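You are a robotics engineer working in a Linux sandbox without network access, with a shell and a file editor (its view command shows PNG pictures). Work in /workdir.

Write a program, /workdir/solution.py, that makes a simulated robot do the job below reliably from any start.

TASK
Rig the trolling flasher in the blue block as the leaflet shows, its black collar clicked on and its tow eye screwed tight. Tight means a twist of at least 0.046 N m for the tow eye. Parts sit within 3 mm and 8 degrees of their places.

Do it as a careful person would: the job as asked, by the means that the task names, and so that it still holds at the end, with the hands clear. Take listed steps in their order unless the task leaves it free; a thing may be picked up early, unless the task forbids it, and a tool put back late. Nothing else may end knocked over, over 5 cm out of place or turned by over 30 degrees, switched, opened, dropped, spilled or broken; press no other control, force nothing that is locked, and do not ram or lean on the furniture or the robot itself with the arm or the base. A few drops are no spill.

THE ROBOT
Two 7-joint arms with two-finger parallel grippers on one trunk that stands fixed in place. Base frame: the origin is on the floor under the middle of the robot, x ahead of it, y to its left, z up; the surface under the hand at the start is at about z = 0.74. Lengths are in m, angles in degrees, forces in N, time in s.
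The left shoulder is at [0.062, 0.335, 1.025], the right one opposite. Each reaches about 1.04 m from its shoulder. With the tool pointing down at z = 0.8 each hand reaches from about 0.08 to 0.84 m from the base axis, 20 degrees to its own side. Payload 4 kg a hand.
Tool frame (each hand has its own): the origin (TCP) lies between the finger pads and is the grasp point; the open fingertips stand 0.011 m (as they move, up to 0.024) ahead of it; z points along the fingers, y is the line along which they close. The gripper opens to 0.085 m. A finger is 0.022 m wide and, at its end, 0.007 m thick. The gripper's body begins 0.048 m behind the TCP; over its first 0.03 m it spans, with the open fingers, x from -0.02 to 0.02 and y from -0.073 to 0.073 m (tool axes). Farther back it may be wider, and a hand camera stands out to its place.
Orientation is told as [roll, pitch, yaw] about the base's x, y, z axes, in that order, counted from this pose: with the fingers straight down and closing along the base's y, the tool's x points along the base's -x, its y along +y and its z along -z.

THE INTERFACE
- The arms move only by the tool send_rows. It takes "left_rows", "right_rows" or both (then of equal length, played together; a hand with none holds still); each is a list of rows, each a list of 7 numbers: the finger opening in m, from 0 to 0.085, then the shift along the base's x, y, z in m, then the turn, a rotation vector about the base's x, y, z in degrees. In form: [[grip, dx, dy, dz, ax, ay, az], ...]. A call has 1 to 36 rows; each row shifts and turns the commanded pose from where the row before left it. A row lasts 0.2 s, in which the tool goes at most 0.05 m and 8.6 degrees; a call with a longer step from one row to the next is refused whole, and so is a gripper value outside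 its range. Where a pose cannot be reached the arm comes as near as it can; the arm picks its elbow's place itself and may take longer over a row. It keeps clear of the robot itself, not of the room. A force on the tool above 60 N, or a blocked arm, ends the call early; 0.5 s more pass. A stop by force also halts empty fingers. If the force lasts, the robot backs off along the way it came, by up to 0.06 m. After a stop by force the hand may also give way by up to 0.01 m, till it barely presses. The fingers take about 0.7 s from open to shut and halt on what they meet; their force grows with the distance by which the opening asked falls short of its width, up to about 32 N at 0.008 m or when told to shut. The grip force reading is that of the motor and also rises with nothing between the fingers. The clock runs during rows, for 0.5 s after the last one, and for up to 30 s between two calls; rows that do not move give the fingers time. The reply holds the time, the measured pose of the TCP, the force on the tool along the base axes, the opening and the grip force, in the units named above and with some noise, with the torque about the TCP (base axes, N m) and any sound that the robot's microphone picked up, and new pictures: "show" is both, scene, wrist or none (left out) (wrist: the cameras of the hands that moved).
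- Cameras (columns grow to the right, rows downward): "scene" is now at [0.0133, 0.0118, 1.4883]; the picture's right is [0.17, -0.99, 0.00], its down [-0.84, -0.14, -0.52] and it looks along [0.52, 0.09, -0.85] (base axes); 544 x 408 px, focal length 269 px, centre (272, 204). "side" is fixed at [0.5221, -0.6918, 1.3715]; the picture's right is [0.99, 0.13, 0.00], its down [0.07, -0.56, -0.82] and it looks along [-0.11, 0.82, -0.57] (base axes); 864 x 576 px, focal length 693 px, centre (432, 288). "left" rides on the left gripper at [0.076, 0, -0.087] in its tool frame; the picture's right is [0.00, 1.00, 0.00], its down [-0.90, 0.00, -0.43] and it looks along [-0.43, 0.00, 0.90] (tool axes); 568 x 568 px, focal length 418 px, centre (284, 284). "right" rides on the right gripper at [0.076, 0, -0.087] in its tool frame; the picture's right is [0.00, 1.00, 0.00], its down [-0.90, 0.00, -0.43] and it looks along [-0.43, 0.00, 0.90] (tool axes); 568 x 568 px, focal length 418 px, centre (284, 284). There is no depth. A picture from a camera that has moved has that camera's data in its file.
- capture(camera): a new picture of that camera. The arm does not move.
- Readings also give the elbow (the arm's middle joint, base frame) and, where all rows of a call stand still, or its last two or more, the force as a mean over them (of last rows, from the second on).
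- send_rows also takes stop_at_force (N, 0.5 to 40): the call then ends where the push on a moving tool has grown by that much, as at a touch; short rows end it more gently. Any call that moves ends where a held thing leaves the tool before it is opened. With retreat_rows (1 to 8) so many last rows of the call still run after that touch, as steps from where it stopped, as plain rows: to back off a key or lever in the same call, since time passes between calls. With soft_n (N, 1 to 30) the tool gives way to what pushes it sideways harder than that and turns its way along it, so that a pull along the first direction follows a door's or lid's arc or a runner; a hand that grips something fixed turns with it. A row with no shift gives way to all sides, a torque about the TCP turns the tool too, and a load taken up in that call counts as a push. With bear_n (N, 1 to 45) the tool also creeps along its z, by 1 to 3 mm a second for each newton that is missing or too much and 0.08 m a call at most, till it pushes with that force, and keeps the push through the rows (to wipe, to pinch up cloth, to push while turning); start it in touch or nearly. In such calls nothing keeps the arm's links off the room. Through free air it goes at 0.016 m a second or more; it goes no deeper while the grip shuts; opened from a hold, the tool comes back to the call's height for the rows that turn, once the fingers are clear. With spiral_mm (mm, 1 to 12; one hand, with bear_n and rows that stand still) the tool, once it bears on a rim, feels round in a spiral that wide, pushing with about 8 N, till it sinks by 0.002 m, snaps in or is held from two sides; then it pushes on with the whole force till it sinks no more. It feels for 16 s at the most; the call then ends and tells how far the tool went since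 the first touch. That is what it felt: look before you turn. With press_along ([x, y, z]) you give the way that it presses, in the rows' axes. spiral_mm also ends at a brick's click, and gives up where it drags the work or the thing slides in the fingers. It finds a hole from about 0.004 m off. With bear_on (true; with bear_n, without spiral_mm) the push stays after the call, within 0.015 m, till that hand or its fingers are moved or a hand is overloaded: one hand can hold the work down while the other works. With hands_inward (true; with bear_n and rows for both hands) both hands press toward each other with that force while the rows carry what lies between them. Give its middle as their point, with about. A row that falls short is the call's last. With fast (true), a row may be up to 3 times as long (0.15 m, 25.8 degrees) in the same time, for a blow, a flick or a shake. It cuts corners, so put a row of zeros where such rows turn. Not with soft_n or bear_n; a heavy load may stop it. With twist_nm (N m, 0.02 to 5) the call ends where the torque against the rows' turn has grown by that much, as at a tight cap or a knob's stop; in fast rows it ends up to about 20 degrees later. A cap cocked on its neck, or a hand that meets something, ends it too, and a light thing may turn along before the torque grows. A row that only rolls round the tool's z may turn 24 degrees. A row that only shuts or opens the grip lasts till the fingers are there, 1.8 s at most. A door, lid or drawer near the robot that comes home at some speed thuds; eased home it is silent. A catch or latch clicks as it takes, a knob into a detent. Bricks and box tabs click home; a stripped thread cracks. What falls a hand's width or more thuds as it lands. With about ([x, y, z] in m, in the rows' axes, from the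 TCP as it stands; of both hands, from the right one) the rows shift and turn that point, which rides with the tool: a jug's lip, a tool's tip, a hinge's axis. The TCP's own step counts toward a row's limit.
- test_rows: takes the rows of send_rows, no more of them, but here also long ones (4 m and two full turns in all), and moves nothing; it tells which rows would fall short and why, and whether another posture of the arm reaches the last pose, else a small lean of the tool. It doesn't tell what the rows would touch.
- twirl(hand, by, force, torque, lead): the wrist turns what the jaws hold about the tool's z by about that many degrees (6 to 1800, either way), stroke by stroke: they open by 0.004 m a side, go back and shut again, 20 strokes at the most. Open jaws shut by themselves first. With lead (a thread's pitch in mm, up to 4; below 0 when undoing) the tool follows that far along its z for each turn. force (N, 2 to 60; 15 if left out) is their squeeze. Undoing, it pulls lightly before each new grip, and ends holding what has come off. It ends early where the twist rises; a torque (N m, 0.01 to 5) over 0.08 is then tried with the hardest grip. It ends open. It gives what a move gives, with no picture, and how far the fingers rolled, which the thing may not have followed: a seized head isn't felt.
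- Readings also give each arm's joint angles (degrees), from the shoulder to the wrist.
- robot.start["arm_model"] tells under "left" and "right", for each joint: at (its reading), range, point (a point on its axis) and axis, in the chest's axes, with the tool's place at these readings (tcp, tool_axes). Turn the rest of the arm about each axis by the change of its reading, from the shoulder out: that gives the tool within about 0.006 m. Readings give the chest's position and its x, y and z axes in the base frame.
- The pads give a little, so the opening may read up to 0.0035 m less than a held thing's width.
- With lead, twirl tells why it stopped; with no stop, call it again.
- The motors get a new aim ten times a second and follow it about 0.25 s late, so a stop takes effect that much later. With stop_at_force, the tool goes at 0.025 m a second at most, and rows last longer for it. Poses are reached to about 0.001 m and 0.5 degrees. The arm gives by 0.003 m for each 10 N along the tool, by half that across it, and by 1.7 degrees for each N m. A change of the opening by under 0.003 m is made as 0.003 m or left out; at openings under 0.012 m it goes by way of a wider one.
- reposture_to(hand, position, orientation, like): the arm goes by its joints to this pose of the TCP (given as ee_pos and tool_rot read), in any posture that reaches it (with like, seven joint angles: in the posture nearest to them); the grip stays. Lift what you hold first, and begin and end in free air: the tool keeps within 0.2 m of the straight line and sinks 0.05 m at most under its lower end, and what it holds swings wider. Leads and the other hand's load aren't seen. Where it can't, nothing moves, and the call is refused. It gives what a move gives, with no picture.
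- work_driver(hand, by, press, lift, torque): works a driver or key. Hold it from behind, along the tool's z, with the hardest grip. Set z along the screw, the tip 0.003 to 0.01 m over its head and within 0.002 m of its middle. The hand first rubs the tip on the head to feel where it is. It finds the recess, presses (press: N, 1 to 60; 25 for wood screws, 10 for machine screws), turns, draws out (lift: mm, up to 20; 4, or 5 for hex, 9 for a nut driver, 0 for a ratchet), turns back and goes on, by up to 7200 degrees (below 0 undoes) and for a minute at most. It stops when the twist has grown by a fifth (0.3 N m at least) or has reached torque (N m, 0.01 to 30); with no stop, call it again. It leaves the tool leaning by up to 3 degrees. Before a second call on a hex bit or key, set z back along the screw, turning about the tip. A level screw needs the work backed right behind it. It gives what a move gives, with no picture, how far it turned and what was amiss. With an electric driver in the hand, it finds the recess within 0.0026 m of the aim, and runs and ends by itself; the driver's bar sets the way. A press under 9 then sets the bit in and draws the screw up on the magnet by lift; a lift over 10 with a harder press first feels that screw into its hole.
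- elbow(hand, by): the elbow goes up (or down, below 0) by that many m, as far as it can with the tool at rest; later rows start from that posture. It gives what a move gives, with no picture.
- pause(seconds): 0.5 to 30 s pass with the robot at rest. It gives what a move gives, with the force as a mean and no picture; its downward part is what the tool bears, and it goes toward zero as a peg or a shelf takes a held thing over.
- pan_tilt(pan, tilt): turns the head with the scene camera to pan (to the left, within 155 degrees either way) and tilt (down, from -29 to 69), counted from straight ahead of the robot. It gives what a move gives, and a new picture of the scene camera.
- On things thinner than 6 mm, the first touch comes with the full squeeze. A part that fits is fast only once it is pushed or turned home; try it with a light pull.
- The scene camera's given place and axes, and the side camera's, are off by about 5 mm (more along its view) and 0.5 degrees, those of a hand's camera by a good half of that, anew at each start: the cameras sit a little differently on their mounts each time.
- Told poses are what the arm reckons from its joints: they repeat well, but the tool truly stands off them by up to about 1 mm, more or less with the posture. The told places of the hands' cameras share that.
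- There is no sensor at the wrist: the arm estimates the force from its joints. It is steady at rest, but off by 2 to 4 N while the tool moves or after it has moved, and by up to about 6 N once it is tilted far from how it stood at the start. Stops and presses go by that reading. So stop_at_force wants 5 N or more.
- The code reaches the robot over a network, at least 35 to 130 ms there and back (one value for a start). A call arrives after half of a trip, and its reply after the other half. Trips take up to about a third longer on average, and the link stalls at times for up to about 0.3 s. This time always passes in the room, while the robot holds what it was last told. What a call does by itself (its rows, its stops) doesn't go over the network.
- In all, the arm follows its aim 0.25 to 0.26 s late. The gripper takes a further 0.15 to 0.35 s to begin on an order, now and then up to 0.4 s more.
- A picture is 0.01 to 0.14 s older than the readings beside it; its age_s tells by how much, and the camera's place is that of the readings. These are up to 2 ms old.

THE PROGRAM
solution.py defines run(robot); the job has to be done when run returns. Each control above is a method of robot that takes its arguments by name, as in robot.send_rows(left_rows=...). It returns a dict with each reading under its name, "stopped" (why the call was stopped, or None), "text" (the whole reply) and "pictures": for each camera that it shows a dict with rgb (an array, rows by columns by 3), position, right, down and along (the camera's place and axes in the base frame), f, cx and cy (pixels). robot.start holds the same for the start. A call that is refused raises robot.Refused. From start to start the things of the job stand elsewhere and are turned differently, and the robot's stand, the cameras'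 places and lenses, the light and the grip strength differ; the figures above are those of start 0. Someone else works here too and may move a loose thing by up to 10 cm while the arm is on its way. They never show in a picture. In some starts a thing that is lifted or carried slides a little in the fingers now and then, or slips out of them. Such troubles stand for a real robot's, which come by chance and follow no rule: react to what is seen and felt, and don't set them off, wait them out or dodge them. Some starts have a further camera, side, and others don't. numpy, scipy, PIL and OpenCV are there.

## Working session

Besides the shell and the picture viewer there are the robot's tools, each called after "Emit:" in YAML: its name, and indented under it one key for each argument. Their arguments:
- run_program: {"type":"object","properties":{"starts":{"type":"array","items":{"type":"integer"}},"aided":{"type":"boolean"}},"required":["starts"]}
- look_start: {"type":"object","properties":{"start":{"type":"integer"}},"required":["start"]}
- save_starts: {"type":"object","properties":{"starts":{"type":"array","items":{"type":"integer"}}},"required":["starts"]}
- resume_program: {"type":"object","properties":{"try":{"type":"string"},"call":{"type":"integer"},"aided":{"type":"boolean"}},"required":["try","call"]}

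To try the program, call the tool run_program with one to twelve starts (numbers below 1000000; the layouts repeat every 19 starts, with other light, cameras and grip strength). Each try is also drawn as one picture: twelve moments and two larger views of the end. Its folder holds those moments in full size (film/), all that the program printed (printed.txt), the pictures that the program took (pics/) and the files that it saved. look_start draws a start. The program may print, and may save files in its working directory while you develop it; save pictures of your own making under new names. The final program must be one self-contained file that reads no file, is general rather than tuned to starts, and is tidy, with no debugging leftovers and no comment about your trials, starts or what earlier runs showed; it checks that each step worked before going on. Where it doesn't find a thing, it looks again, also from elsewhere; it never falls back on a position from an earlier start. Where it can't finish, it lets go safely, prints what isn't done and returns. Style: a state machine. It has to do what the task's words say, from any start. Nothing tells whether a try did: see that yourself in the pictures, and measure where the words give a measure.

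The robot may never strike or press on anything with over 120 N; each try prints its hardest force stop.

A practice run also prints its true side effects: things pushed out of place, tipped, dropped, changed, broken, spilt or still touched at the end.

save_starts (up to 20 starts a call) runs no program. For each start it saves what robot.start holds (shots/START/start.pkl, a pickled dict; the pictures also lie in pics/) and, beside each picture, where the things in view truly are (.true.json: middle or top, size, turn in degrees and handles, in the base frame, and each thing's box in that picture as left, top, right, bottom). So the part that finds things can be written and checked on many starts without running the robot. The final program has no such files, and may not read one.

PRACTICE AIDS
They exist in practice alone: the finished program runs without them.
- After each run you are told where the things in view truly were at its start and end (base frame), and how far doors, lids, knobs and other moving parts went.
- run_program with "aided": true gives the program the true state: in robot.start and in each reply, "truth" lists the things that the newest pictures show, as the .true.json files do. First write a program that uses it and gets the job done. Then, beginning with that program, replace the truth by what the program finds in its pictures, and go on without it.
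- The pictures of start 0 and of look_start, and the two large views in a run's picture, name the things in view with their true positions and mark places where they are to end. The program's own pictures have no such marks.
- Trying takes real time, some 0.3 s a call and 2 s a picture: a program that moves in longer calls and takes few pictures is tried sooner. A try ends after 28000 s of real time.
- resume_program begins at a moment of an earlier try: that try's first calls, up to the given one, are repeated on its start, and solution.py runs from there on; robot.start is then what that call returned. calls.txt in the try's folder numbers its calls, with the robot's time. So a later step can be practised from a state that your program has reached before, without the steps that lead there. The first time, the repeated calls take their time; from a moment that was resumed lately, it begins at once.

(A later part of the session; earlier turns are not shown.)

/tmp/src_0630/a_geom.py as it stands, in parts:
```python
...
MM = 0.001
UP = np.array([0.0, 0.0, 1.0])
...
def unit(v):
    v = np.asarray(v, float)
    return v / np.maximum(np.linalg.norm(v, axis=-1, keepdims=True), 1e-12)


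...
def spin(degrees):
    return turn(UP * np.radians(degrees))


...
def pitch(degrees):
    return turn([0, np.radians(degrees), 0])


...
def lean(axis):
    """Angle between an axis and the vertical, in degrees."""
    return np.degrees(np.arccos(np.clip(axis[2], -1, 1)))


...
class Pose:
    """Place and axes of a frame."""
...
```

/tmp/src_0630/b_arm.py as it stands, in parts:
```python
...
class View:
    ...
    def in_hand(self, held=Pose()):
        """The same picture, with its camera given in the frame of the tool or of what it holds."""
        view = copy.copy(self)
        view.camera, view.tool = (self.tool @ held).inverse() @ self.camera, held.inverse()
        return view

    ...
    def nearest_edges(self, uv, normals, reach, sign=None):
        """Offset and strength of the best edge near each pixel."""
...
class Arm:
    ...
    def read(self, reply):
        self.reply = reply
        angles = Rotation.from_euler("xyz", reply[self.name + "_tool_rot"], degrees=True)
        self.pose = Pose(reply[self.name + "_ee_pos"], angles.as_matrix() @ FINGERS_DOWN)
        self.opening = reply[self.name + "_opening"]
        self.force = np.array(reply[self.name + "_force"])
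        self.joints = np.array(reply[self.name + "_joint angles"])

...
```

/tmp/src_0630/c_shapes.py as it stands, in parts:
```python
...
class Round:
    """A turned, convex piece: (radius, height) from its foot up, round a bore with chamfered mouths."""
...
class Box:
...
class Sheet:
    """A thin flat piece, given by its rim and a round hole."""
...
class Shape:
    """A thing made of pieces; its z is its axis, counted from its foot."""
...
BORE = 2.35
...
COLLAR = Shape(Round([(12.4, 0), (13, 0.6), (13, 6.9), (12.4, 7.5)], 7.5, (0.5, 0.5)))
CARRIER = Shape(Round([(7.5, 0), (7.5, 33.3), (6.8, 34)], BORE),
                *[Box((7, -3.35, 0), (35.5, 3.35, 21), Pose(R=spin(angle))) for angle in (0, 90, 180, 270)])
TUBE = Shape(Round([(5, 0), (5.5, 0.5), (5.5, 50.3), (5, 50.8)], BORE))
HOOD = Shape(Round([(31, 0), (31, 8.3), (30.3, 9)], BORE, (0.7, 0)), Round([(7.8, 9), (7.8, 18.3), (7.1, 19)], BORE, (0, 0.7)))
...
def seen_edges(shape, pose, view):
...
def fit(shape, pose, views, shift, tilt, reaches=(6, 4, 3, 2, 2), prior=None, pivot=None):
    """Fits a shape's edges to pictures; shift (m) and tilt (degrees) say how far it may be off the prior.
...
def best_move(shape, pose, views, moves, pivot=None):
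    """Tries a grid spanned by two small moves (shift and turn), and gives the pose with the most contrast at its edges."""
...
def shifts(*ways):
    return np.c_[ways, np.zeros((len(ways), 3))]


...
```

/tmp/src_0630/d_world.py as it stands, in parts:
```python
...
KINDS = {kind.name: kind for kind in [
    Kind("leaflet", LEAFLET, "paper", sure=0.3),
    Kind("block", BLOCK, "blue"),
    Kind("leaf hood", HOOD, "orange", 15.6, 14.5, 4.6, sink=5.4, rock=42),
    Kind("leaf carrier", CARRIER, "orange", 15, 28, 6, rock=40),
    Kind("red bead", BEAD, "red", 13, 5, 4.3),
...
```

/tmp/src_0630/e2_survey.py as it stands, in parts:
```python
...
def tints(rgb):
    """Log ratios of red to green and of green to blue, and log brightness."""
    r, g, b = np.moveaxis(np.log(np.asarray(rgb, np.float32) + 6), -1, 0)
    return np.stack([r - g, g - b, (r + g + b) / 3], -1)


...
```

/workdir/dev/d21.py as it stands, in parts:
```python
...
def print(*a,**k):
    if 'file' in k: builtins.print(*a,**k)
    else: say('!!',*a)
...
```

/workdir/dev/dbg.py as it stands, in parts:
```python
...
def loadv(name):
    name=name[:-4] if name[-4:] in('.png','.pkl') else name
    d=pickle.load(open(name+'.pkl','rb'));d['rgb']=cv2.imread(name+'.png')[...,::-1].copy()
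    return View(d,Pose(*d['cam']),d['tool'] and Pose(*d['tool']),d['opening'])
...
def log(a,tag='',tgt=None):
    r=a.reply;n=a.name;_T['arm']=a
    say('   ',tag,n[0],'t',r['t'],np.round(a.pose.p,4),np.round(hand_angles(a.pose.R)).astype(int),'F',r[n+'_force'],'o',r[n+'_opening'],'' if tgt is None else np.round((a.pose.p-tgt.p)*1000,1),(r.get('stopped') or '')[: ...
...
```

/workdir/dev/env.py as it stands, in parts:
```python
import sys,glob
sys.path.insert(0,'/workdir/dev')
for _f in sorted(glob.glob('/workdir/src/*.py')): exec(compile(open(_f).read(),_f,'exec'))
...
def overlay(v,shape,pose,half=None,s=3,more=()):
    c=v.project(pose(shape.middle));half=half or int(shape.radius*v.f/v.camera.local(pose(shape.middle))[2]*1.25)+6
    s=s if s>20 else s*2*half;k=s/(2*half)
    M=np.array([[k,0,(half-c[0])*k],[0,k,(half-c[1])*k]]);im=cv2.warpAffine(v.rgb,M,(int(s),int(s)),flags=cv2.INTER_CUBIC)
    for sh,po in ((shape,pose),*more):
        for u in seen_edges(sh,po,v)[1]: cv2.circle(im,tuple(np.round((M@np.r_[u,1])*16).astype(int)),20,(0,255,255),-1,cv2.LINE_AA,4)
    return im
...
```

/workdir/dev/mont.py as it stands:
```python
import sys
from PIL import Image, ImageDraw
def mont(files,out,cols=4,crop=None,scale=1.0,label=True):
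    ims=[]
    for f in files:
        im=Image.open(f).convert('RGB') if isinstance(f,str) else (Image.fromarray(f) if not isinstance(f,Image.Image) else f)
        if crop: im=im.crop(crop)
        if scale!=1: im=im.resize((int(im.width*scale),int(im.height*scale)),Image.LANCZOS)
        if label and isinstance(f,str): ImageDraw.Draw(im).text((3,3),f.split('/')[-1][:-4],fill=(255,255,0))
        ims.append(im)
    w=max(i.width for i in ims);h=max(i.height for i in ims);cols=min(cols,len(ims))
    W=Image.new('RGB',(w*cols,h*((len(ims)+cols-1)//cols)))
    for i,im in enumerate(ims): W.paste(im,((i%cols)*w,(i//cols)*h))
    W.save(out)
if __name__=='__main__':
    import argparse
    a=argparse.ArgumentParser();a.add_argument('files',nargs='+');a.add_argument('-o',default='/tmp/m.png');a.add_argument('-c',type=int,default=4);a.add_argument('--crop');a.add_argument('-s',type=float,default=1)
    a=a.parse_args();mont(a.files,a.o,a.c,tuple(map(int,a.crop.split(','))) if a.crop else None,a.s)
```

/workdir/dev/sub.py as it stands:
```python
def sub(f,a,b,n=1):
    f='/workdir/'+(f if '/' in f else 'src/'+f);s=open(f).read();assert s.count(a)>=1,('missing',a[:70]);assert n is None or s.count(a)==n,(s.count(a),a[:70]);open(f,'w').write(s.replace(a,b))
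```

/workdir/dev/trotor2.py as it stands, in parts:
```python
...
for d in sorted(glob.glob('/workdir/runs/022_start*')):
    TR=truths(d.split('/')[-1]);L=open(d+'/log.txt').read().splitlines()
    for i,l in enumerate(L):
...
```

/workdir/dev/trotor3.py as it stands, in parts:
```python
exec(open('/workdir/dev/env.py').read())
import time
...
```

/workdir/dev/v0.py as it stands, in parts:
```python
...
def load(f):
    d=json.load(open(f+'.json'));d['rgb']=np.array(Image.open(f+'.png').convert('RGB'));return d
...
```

```bash
cd /workdir && python3 - <<'EOF'
import sys;sys.path.insert(0,'/workdir/dev')
from sub import sub
sub('c_shapes.py','''CARRIER = Shape(Round([(7.5, 0), (7.5, 33.3), (6.8, 34)], BORE),
                *[Box((7, -3.35, 0), (35.5, 3.35, 21), Pose(R=spin(angle))) for angle in (0, 90, 180, 270)])''',
'''CARRIER = Shape(Round([(7.5, 0), (7.5, 33.3), (6.8, 34)], BORE),
                *[Box((7, -3.35, 0), (35.5, 3.35, 21), Pose(R=spin(angle))) for angle in (0, 90, 180, 270)],
                *[Sheet([(11.5, -1.7), (33, -1.7), (33, 1.7), (11.5, 1.7)], Pose(UP * 21 * MM, spin(angle))) for angle in (0, 90, 180, 270)])''')
EOF
grep -h "held\|slid" runs/022_start68/log.txt | grep carrier | cut -c1-220; grep -n "carrier" runs/022_start68/log.txt | head -20 | cut -c1-200
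cat > dev/theld.py <<'EOF'
exec(open('/workdir/dev/env.py').read())
import re,time
def old(shape,prior,views,spot,mount):
    held, share = fit(shape, prior, views, [0.001, 0.0003, 0.001], [1, 3, 1], reaches=(5, 3, 2, 2), pivot=spot)
    across = np.cross([0, 1, 0], unit(prior(spot) - mount))
    slid = best_move(shape, prior, views, np.array([[*across * 0.005, 0, 0, 0], [0, 0, 0, 0, 0.35, 0]]), spot)
    slid, slid_share = fit(shape, slid, views, [0.002, 0.0003, 0.002], [1, 5, 1], reaches=(5, 3, 2, 2), pivot=spot)
    return (slid,slid_share) if slid_share>share+.08 else (held,share)
exec(open('/workdir/dev/theld_new.py').read())
pat=sys.argv[1];res=[]
for d in sorted(glob.glob('/workdir/runs/%s_start*'%(sys.argv[2] if len(sys.argv)>2 else '022'))):
    for l in open(d+'/log.txt'):
        m=re.match(r'#(\d+) held (.*?) \[.*TRUE err \[(.*)\] tilt (\d+)',l)
        if not m or not re.search(pat,m[2]): continue
        fs=sorted(glob.glob(d+'/v%s?_held*.png'%m[1]));n,p,R,pr=pickle.load(open(fs[0][:-4]+'.fit','rb'))
        raw=[loadv(f) for f in fs];views=[v.in_hand() for v in raw];k=KINDS[n];prior=Pose(*pr);spot=UP*k.hold
        tool=raw[-1].tool if not np.allclose(raw[-1].tool.p,0) else None
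        true=Pose(p,R)(k.shape.middle)
        row=[]
        for f in (old,new):
            P,s=f(k.shape,prior,views,spot,views[0].camera.p);row.append([lean(P.axis),*((P(k.shape.middle)-true)/MM)[[0,2]],s])
        if abs(row[0][0]-row[1][0])>3 or abs(np.subtract(*row)[1:3]).max()>.8: print(d[-2:],m[1],n,'prior %.0f'%lean(prior.axis),np.round(row,2).tolist(),'logged err',m[3],'tilt',m[4])
EOF
cat > dev/theld_new.py <<'EOF'
def new(shape,prior,views,spot,mount):
    held, share = fit(shape, prior, views, [0.001, 0.0003, 0.001], [1, 3, 1], reaches=(5, 3, 2, 2), pivot=spot)
    for angle in (-20,-10,0,10,20):
        start=Pose(prior(spot),pitch(angle)@prior.R)@Pose(-spot)
        start=best_move(shape,start,views,shifts([.005,0,0],[0,0,.005]))
        slid, slid_share = fit(shape, start, views, [0.002, 0.0003, 0.002], [1, 5, 1], reaches=(4, 3, 2, 2), pivot=spot)
        if slid_share-.08>share: held,share=slid,slid_share-.08
    return held,share
EOF
python3 dev/theld.py carrier
```

```text
#069 slid leaf carrier [-0.0072  0.0001  0.0221] lean 135.4 yaw 178.6 d [-0.8  0.1  2.1] rot [ 0.6  7.4 -0.8] share 0.486 TRUE err [-0.4  0.3  0.2] tilt 20 yaw -48.0
#070 held leaf carrier [-0.0066  0.0002  0.0194] lean 125.6 yaw 178.3 d [-0.2  0.2 -0.6] rot [ 1.  -2.4 -0.3] share 0.528 TRUE err [1.  2.7 3.2] tilt 20 yaw -48.0
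#072 slid leaf carrier [-0.0054  0.0002  0.0189] lean 132.5 yaw 179.3 d [ 1.2  0.1 -0.5] rot [-0.2  7.   0.6] share 0.512 TRUE err [0.6 2.1 2.6] tilt 12 yaw -1.0
#073 held leaf carrier [-0.0054  0.0002  0.0189] lean 132.5 yaw 179.3 d [ 1.2  0.1 -0.5] rot [-0.2  7.   0.6] share 0.512 TRUE err [0.6 2.1 2.6] tilt 12 yaw -1.0
#075 slid leaf carrier [-0.0031  0.0003  0.0171] lean 142.0 yaw 179.7 d [ 2.4  0.1 -1.8] rot [0.2 9.5 0.6] share 0.602 TRUE err [0.4 1.  6.2] tilt 4 yaw 90.0
#076 held leaf carrier [-0.0053  0.0003  0.018 ] lean 132.9 yaw 179.3 d [ 0.1  0.1 -0.9] rot [0.4 0.4 0.5] share 0.577 TRUE err [-2.3  1.   3.8] tilt 4 yaw 90.0
#078 slid leaf carrier [-0.0073  0.0005  0.02  ] lean 134.4 yaw 178.4 d [-2.   0.2  2. ] rot [-0.2  1.5 -1.1] share 0.510 TRUE err [-0.5  1.3  1.6] tilt 5 yaw 3.0
#079 held leaf carrier [-0.0056  0.0004  0.0185] lean 133.5 yaw 179.0 d [-0.3  0.1  0.4] rot [-0.   0.6 -0.4] share 0.488 TRUE err [-0.2  1.5  3.9] tilt 5 yaw 3.0
7:#004 survey leaf carrier [ 0.3116 -0.0777  0.7787] lean 26.5 yaw 48.1  share 0.777 
157:== ck 208 approach 7 leaf carrier t 496.7
158:#068 located leaf carrier [ 0.3109 -0.0771  0.7771] lean 27.0 yaw 47.4 d [-0.7  0.6 -1.5] rot [ 1.3 -0.5 -0.5] share 0.681 TRUE err [-0.1  1.1 -0.7] tilt 27 yaw -48.0
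159:== ck 213 approach 7 leaf carrier t 518.9
160:== ck 213 take 7 leaf carrier t 518.9
162:#069 slid leaf carrier [-0.0072  0.0001  0.0221] lean 135.4 yaw 178.6 d [-0.8  0.1  2.1] rot [ 0.6  7.4 -0.8] share 0.486 TRUE err [-0.4  0.3  0.2] tilt 20 yaw -48.0
163:#070 held leaf carrier [-0.0066  0.0002  0.0194] lean 125.6 yaw 178.3 d [-0.2  0.2 -0.6] rot [ 1.  -2.4 -0.3] share 0.528 TRUE err [1.  2.7 3.2] tilt 20 yaw -48.0
164:== ck 221 thread 7 leaf carrier t 535.5
166:#072 slid leaf carrier [-0.0054  0.0002  0.0189] lean 132.5 yaw 179.3 d [ 1.2  0.1 -0.5] rot [-0.2  7.   0.6] share 0.512 TRUE err [0.6 2.1 2.6] tilt 12 yaw -1.0
167:#073 held leaf carrier [-0.0054  0.0002  0.0189] lean 132.5 yaw 179.3 d [ 1.2  0.1 -0.5] rot [-0.2  7.   0.6] share 0.512 TRUE err [0.6 2.1 2.6] tilt 12 yaw -1.0
170:!! Step 8: the leaf carrier does not go over the shaft.
171:== ck 229 recover 7 leaf carrier t 551.1
172:== ck 231 thread 7 leaf carrier t 553.4
174:#075 slid leaf carrier [-0.0031  0.0003  0.0171] lean 142.0 yaw 179.7 d [ 2.4  0.1 -1.8] rot [0.2 9.5 0.6] share 0.602 TRUE err [0.4 1.  6.2] tilt 4 yaw 90.0
175:#076 held leaf carrier [-0.0053  0.0003  0.018 ] lean 132.9 yaw 179.3 d [ 0.1  0.1 -0.9] rot [0.4 0.4 0.5] share 0.577 TRUE err [-2.3  1.   3.8] tilt 4 yaw 90.0
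178:!! Step 8: the leaf carrier does not go over the shaft.
179:== ck 242 recover 7 leaf carrier t 579.5
180:== ck 244 thread 7 leaf carrier t 581.8
182:#078 slid leaf carrier [-0.0073  0.0005  0.02  ] lean 134.4 yaw 178.4 d [-2.   0.2  2. ] rot [-0.2  1.5 -1.1] share 0.510 TRUE err [-0.5  1.3  1.6] tilt 5 yaw 3.0
183:#079 held leaf carrier [-0.0056  0.0004  0.0185] lean 133.5 yaw 179.0 d [-0.3  0.1  0.4] rot [-0.   0.6 -0.4] share 0.488 TRUE err [-0.2  1.5  3.9] tilt 5 yaw 3.0
59 073 leaf carrier prior 129 [[129.93, 0.64, -0.66, 0.49], [149.41, 3.42, 3.33, 0.58]] logged err -0.6 -1.3 -0.2 tilt 2
```

```bash
cd /workdir && sed -i 's/if abs(row\[0\]\[0\]-row\[1\]\[0\])>3 or/if len(sys.argv)>3 or abs(row[0][0]-row[1][0])>3 or/' dev/theld.py && python3 dev/theld.py carrier 022 all; python3 dev/show.py 022:68,59,57 held_leafcarrier -n 4 -c 4 -s 480
```

```text
57 070 leaf carrier prior 128 [[127.61, -0.01, 0.01, 0.63], [127.61, -0.01, 0.01, 0.63]] logged err -0.4 -0.1 -0.8 tilt 0
57 073 leaf carrier prior 128 [[127.79, 0.03, -0.03, 0.66], [127.79, 0.03, -0.03, 0.66]] logged err -0.8  0.3 -0.1 tilt 1
58 170 leaf carrier prior 128 [[127.55, -0.01, 0.1, 0.61], [127.55, -0.01, 0.1, 0.61]] logged err -1.1 -0.1 -1.  tilt 0
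58 173 leaf carrier prior 127 [[127.25, -0.02, 0.26, 0.58], [127.25, -0.02, 0.26, 0.58]] logged err -2.   0.1 -0.1 tilt 1
59 070 leaf carrier prior 128 [[128.22, -0.27, 0.15, 0.55], [128.22, -0.27, 0.15, 0.55]] logged err  0.2 -1.1 -0.5 tilt 0
59 073 leaf carrier prior 129 [[129.93, 0.64, -0.66, 0.49], [149.41, 3.42, 3.33, 0.58]] logged err -0.6 -1.3 -0.2 tilt 2
60 076 leaf carrier prior 128 [[127.81, -0.03, -0.0, 0.57], [127.81, -0.03, -0.0, 0.57]] logged err -0.   0.4 -1.1 tilt 21
60 079 leaf carrier prior 128 [[128.05, -0.2, 0.33, 0.52], [128.05, -0.2, 0.33, 0.52]] logged err  0.3 -0.5 -2.1 tilt 2
61 070 leaf carrier prior 128 [[128.22, -0.04, 0.03, 0.6], [128.22, -0.04, 0.03, 0.6]] logged err -0.2  0.9 -0.5 tilt 0
61 073 leaf carrier prior 128 [[127.8, -0.06, 0.07, 0.55], [127.8, -0.06, 0.07, 0.55]] logged err -0.   0.4 -1.1 tilt 1
62 073 leaf carrier prior 128 [[127.83, -0.03, -0.02, 0.54], [127.83, -0.03, -0.02, 0.54]] logged err  0.1 -0.2 -0.1 tilt 0
62 076 leaf carrier prior 128 [[127.57, -0.08, 0.04, 0.58], [127.57, -0.08, 0.04, 0.58]] logged err -0.8 -0.8  0.2 tilt 0
63 070 leaf carrier prior 128 [[127.11, 0.01, -0.03, 0.64], [127.11, 0.01, -0.03, 0.64]] logged err -0.1  1.2 -1.3 tilt 0
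63 073 leaf carrier prior 127 [[127.29, -0.04, 0.0, 0.59], [127.29, -0.04, 0.0, 0.59]] logged err -0.3  1.5 -0.6 tilt 1
64 079 leaf carrier prior 128 [[127.5, -0.05, -0.01, 0.58], [127.5, -0.05, -0.01, 0.58]] logged err -0.  -0.1 -1.9 tilt 0
64 082 leaf carrier prior 128 [[127.85, -0.0, 0.05, 0.54], [127.85, -0.0, 0.05, 0.54]] logged err -0.7  0.4 -1.9 tilt 1
65 090 leaf carrier prior 128 [[126.8, 0.31, -0.64, 0.59], [126.8, 0.31, -0.64, 0.59]] logged err  0.4  0.1 -1.1 tilt 0
65 093 leaf carrier prior 128 [[127.98, -0.02, -0.13, 0.47], [127.98, -0.02, -0.13, 0.47]] logged err -0.6 -0.2 -1.3 tilt 1
66 090 leaf carrier prior 128 [[127.93, -0.1, 0.05, 0.59], [127.93, -0.1, 0.05, 0.59]] logged err -0.9 -0.1 -1.6 tilt 0
66 093 leaf carrier prior 128 [[128.22, 0.01, -0.18, 0.6], [128.22, 0.01, -0.18, 0.6]] logged err -0.4 -0.2 -2.1 tilt 1
67 073 leaf carrier prior 128 [[127.91, -0.03, -0.02, 0.67], [127.91, -0.03, -0.02, 0.67]] logged err -0.5  0.6 -1.5 tilt 0
67 076 leaf carrier prior 128 [[127.71, 0.07, -0.16, 0.67], [127.71, 0.07, -0.16, 0.67]] logged err -0.1 -0.1 -1.6 tilt 0
68 070 leaf carrier prior 128 [[126.47, 0.12, 0.34, 0.54], [126.47, 0.12, 0.34, 0.54]] logged err 1.  2.7 3.2 tilt 20
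68 073 leaf carrier prior 126 [[123.21, -1.83, -1.53, 0.53], [123.21, -1.83, -1.53, 0.53]] logged err 0.6 2.1 2.6 tilt 12
68 076 leaf carrier prior 133 [[132.75, 0.04, 0.07, 0.59], [132.75, 0.04, 0.07, 0.59]] logged err -2.3  1.   3.8 tilt 4
68 079 leaf carrier prior 133 [[132.74, 0.01, -0.26, 0.43], [132.74, 0.01, -0.26, 0.43]] logged err -0.2  1.5  3.9 tilt 5
```

View /tmp/m.png

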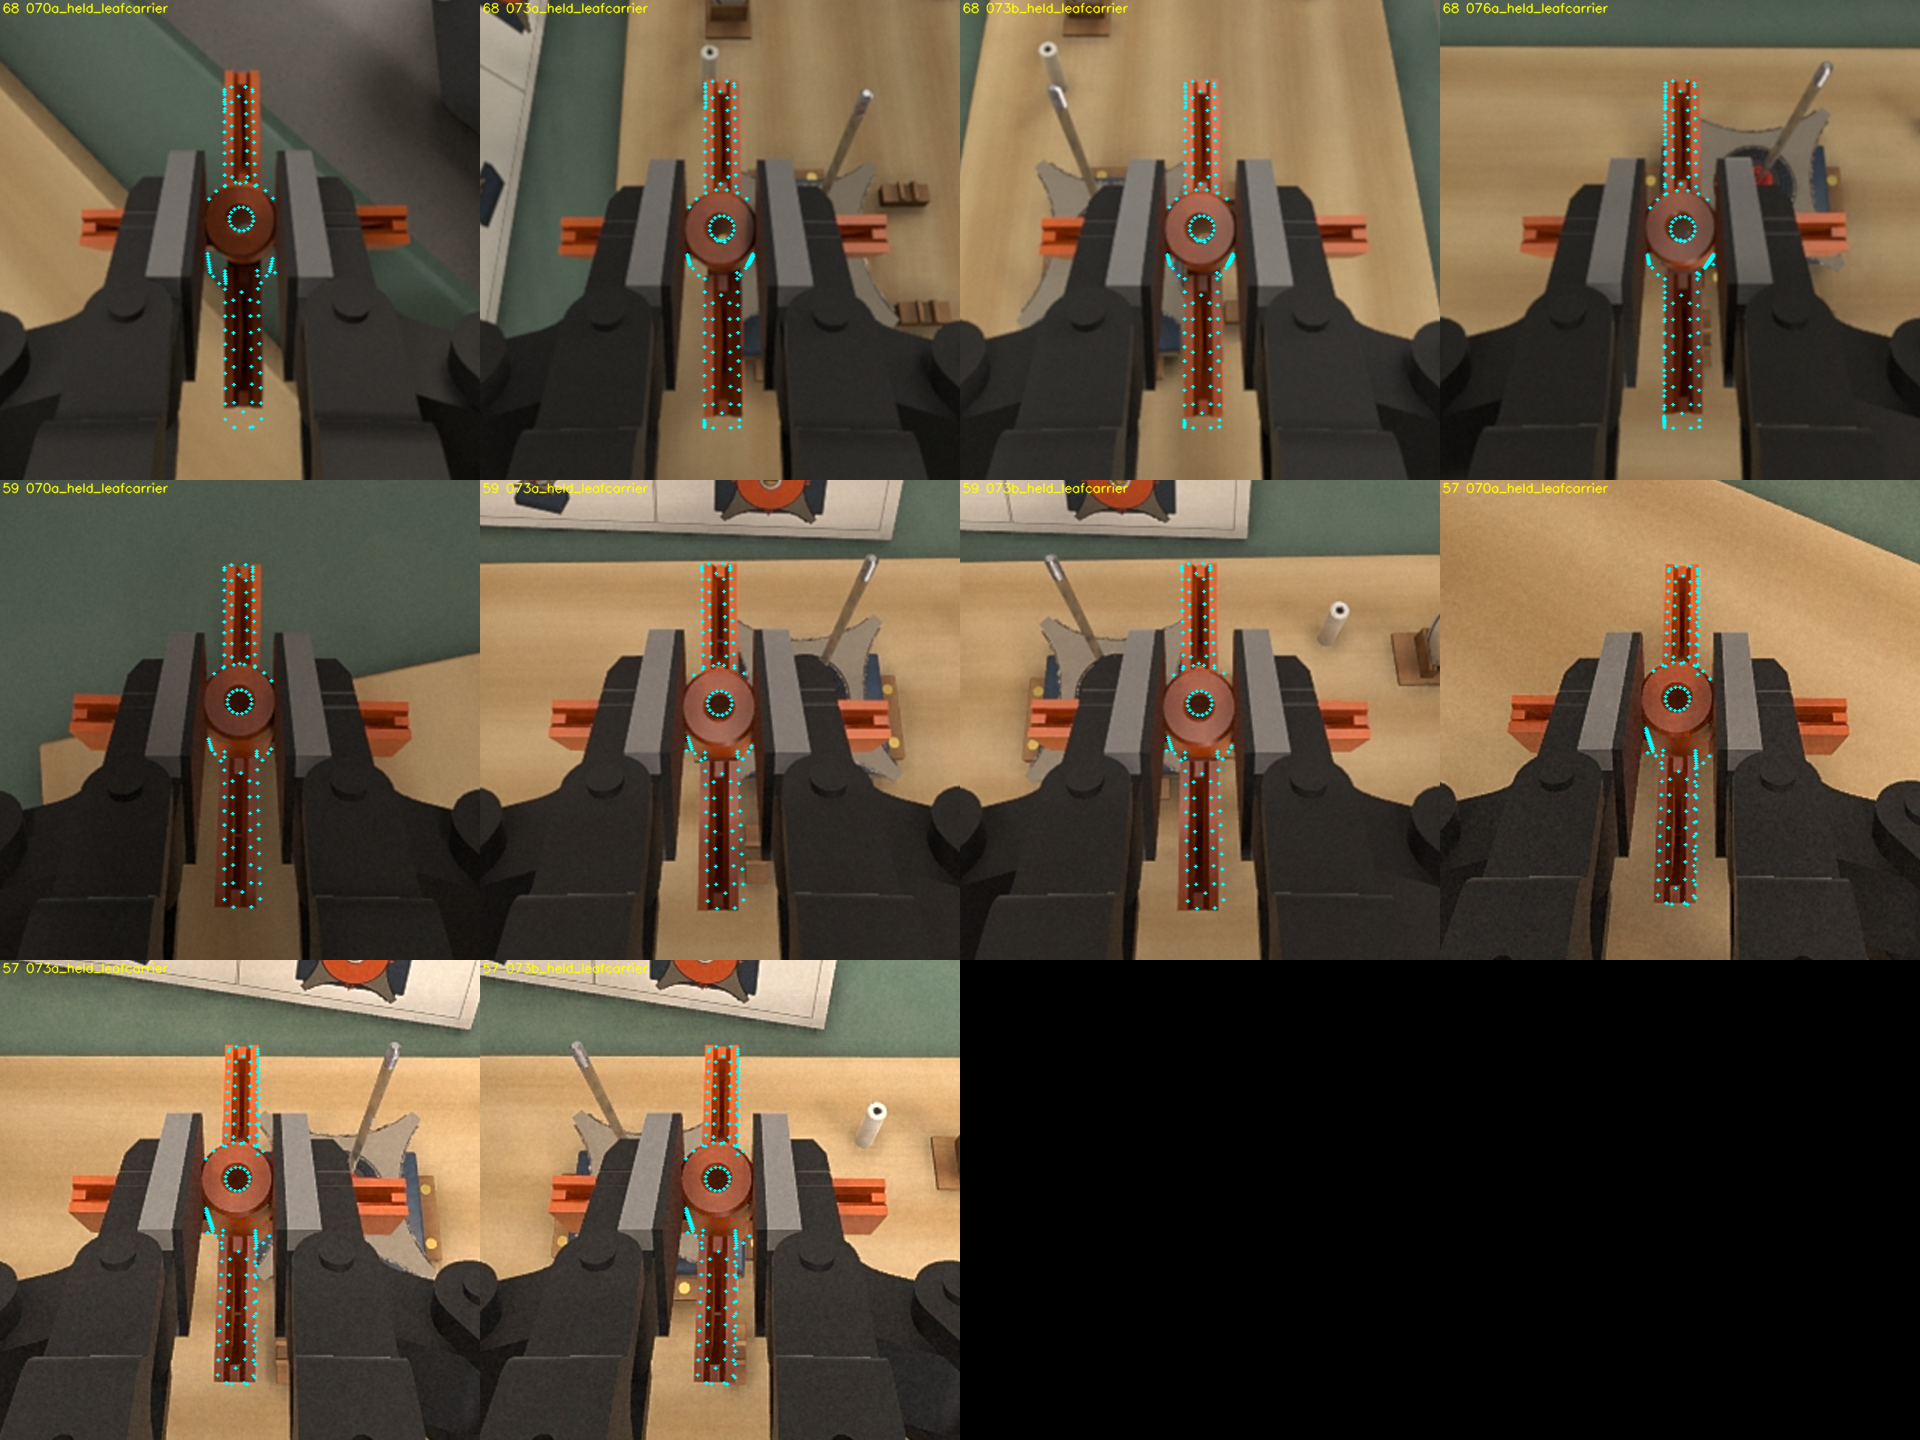

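```bash
cd /workdir && cat > dev/theld_new.py <<'EOF'
def support(shape,pose,views):
    s=np.zeros(2)
    for view in views:
        _,uv,normals=seen_edges(shape,pose,view)
        if len(uv)>3:
            offset,strength=view.nearest_edges(uv,normals,2);w=normals[:,1]**2+.1
            s+=(np.clip(strength/.025,0,1)*np.exp(-.5*(offset/.9)**2))@w,w.sum()
    return s[0]/(s[1]+1e-6)
def unmask(view):
    v=copy.copy(view);t=tints(cv2.GaussianBlur(view.rgb,(0,0),.7))
    bright=((t[...,0]+t[...,1]>.6)&(view.rgb[...,0]>90)).astype(np.uint8)
    v.covered=view.covered&(1-cv2.dilate(cv2.erode(bright,np.ones((3,3))),np.ones((7,7))));return v
def new(shape,prior,views,spot,mount):
    if os.environ.get('UM'): views=[unmask(v) for v in views]
    held, _ = fit(shape, prior, views, [0.001, 0.0003, 0.001], [1, 3, 1], reaches=(5, 3, 2, 2), pivot=spot)
    share=s0=support(shape,held,views)
    for angle in (-20,-10,0,10,20):
        start=Pose(prior(spot),pitch(angle)@prior.R)@Pose(-spot)
        start=best_move(shape,start,views,shifts([.004,0,0],[0,0,.004]))
        slid, _ = fit(shape, start, views, [0.001, 0.0003, 0.001], [1, 5, 1], reaches=(4, 3, 2, 2), pivot=spot)
        s=support(shape,slid,views)-.08-abs(angle)*.002
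        if s>share: held,share=slid,s
    return held,share-s0
EOF
python3 dev/theld.py carrier 022 ; echo; UM=1 python3 dev/theld.py carrier 022
```

```text
59 073 leaf carrier prior 129 [[129.93, 0.64, -0.66, 0.49], [130.76, -0.75, 0.17, 0.08]] logged err -0.6 -1.3 -0.2 tilt 2
68 073 leaf carrier prior 126 [[123.21, -1.83, -1.53, 0.53], [134.35, -1.71, 3.4, 0.0]] logged err 0.6 2.1 2.6 tilt 12

59 073 leaf carrier prior 129 [[129.93, 0.64, -0.66, 0.49], [140.13, 1.25, 1.96, 0.09]] logged err -0.6 -1.3 -0.2 tilt 2
68 073 leaf carrier prior 126 [[123.21, -1.83, -1.53, 0.53], [126.05, -1.46, -0.67, 0.0]] logged err 0.6 2.1 2.6 tilt 12
68 079 leaf carrier prior 133 [[132.74, 0.01, -0.26, 0.43], [132.98, -0.87, 0.8, 0.0]] logged err -0.2  1.5  3.9 tilt 5
```

```bash
cd /workdir && cat > /tmp/t.py <<'EOF'
exec(open('/workdir/dev/env.py').read());exec(open('/workdir/dev/theld_new.py').read())
ims=[]
for f in ('runs/022_start68/v070a_held_leafcarrier','runs/022_start59/v073a_held_leafcarrier'):
    v=unmask(loadv(f).in_hand());n,p,R,pr=pickle.load(open(f+'.fit','rb'));prior=Pose(*pr);spot=UP*.028
    for angle in (0,10,20,30):
        start=Pose(prior(spot),pitch(angle)@prior.R)@Pose(-spot)
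        start=best_move(CARRIER,start,[v],shifts([.004,0,0],[0,0,.004]))
        slid,sh=fit(CARRIER,start,[v],[.001,.0003,.001],[1,5,1],reaches=(4,3,2,2),pivot=spot)
        print(angle,lean(slid.axis),(slid(spot)-prior(spot))/MM,sh,support(CARRIER,slid,[v]));ims.append(overlay(v,CARRIER,slid,s=480))
mont(ims,'/tmp/m.png',4)
EOF
python3 /tmp/t.py
```

```text
0 127.15595082998314 [-0.1743  0.2434 -0.084 ] 0.5650067447321757 0.502743586087434
10 136.5825652948174 [-0.0883  0.1147  0.8134] 0.5247869408716689 0.5200745075174035
20 147.40912835308478 [-1.2089  0.0236  0.3411] 0.4334260831543981 0.39871747549044884
30 157.4007932107155 [-1.9517  0.2818 -2.0442] 0.5485921991390625 0.47469030235317705
0 130.76608246887085 [-1.4111  0.0171 -0.5981] 0.5440645391523037 0.5326212309558848
10 140.12520094470315 [-0.7593  0.2592 -0.0735] 0.536650454204329 0.5909756952502815
20 149.55984373221347 [0.4742 0.3819 0.9634] 0.5367122759676258 0.475903695321353
30 159.5055810730734 [1.0424 0.5129 0.6683] 0.5124875778405069 0.47238365743069455
```

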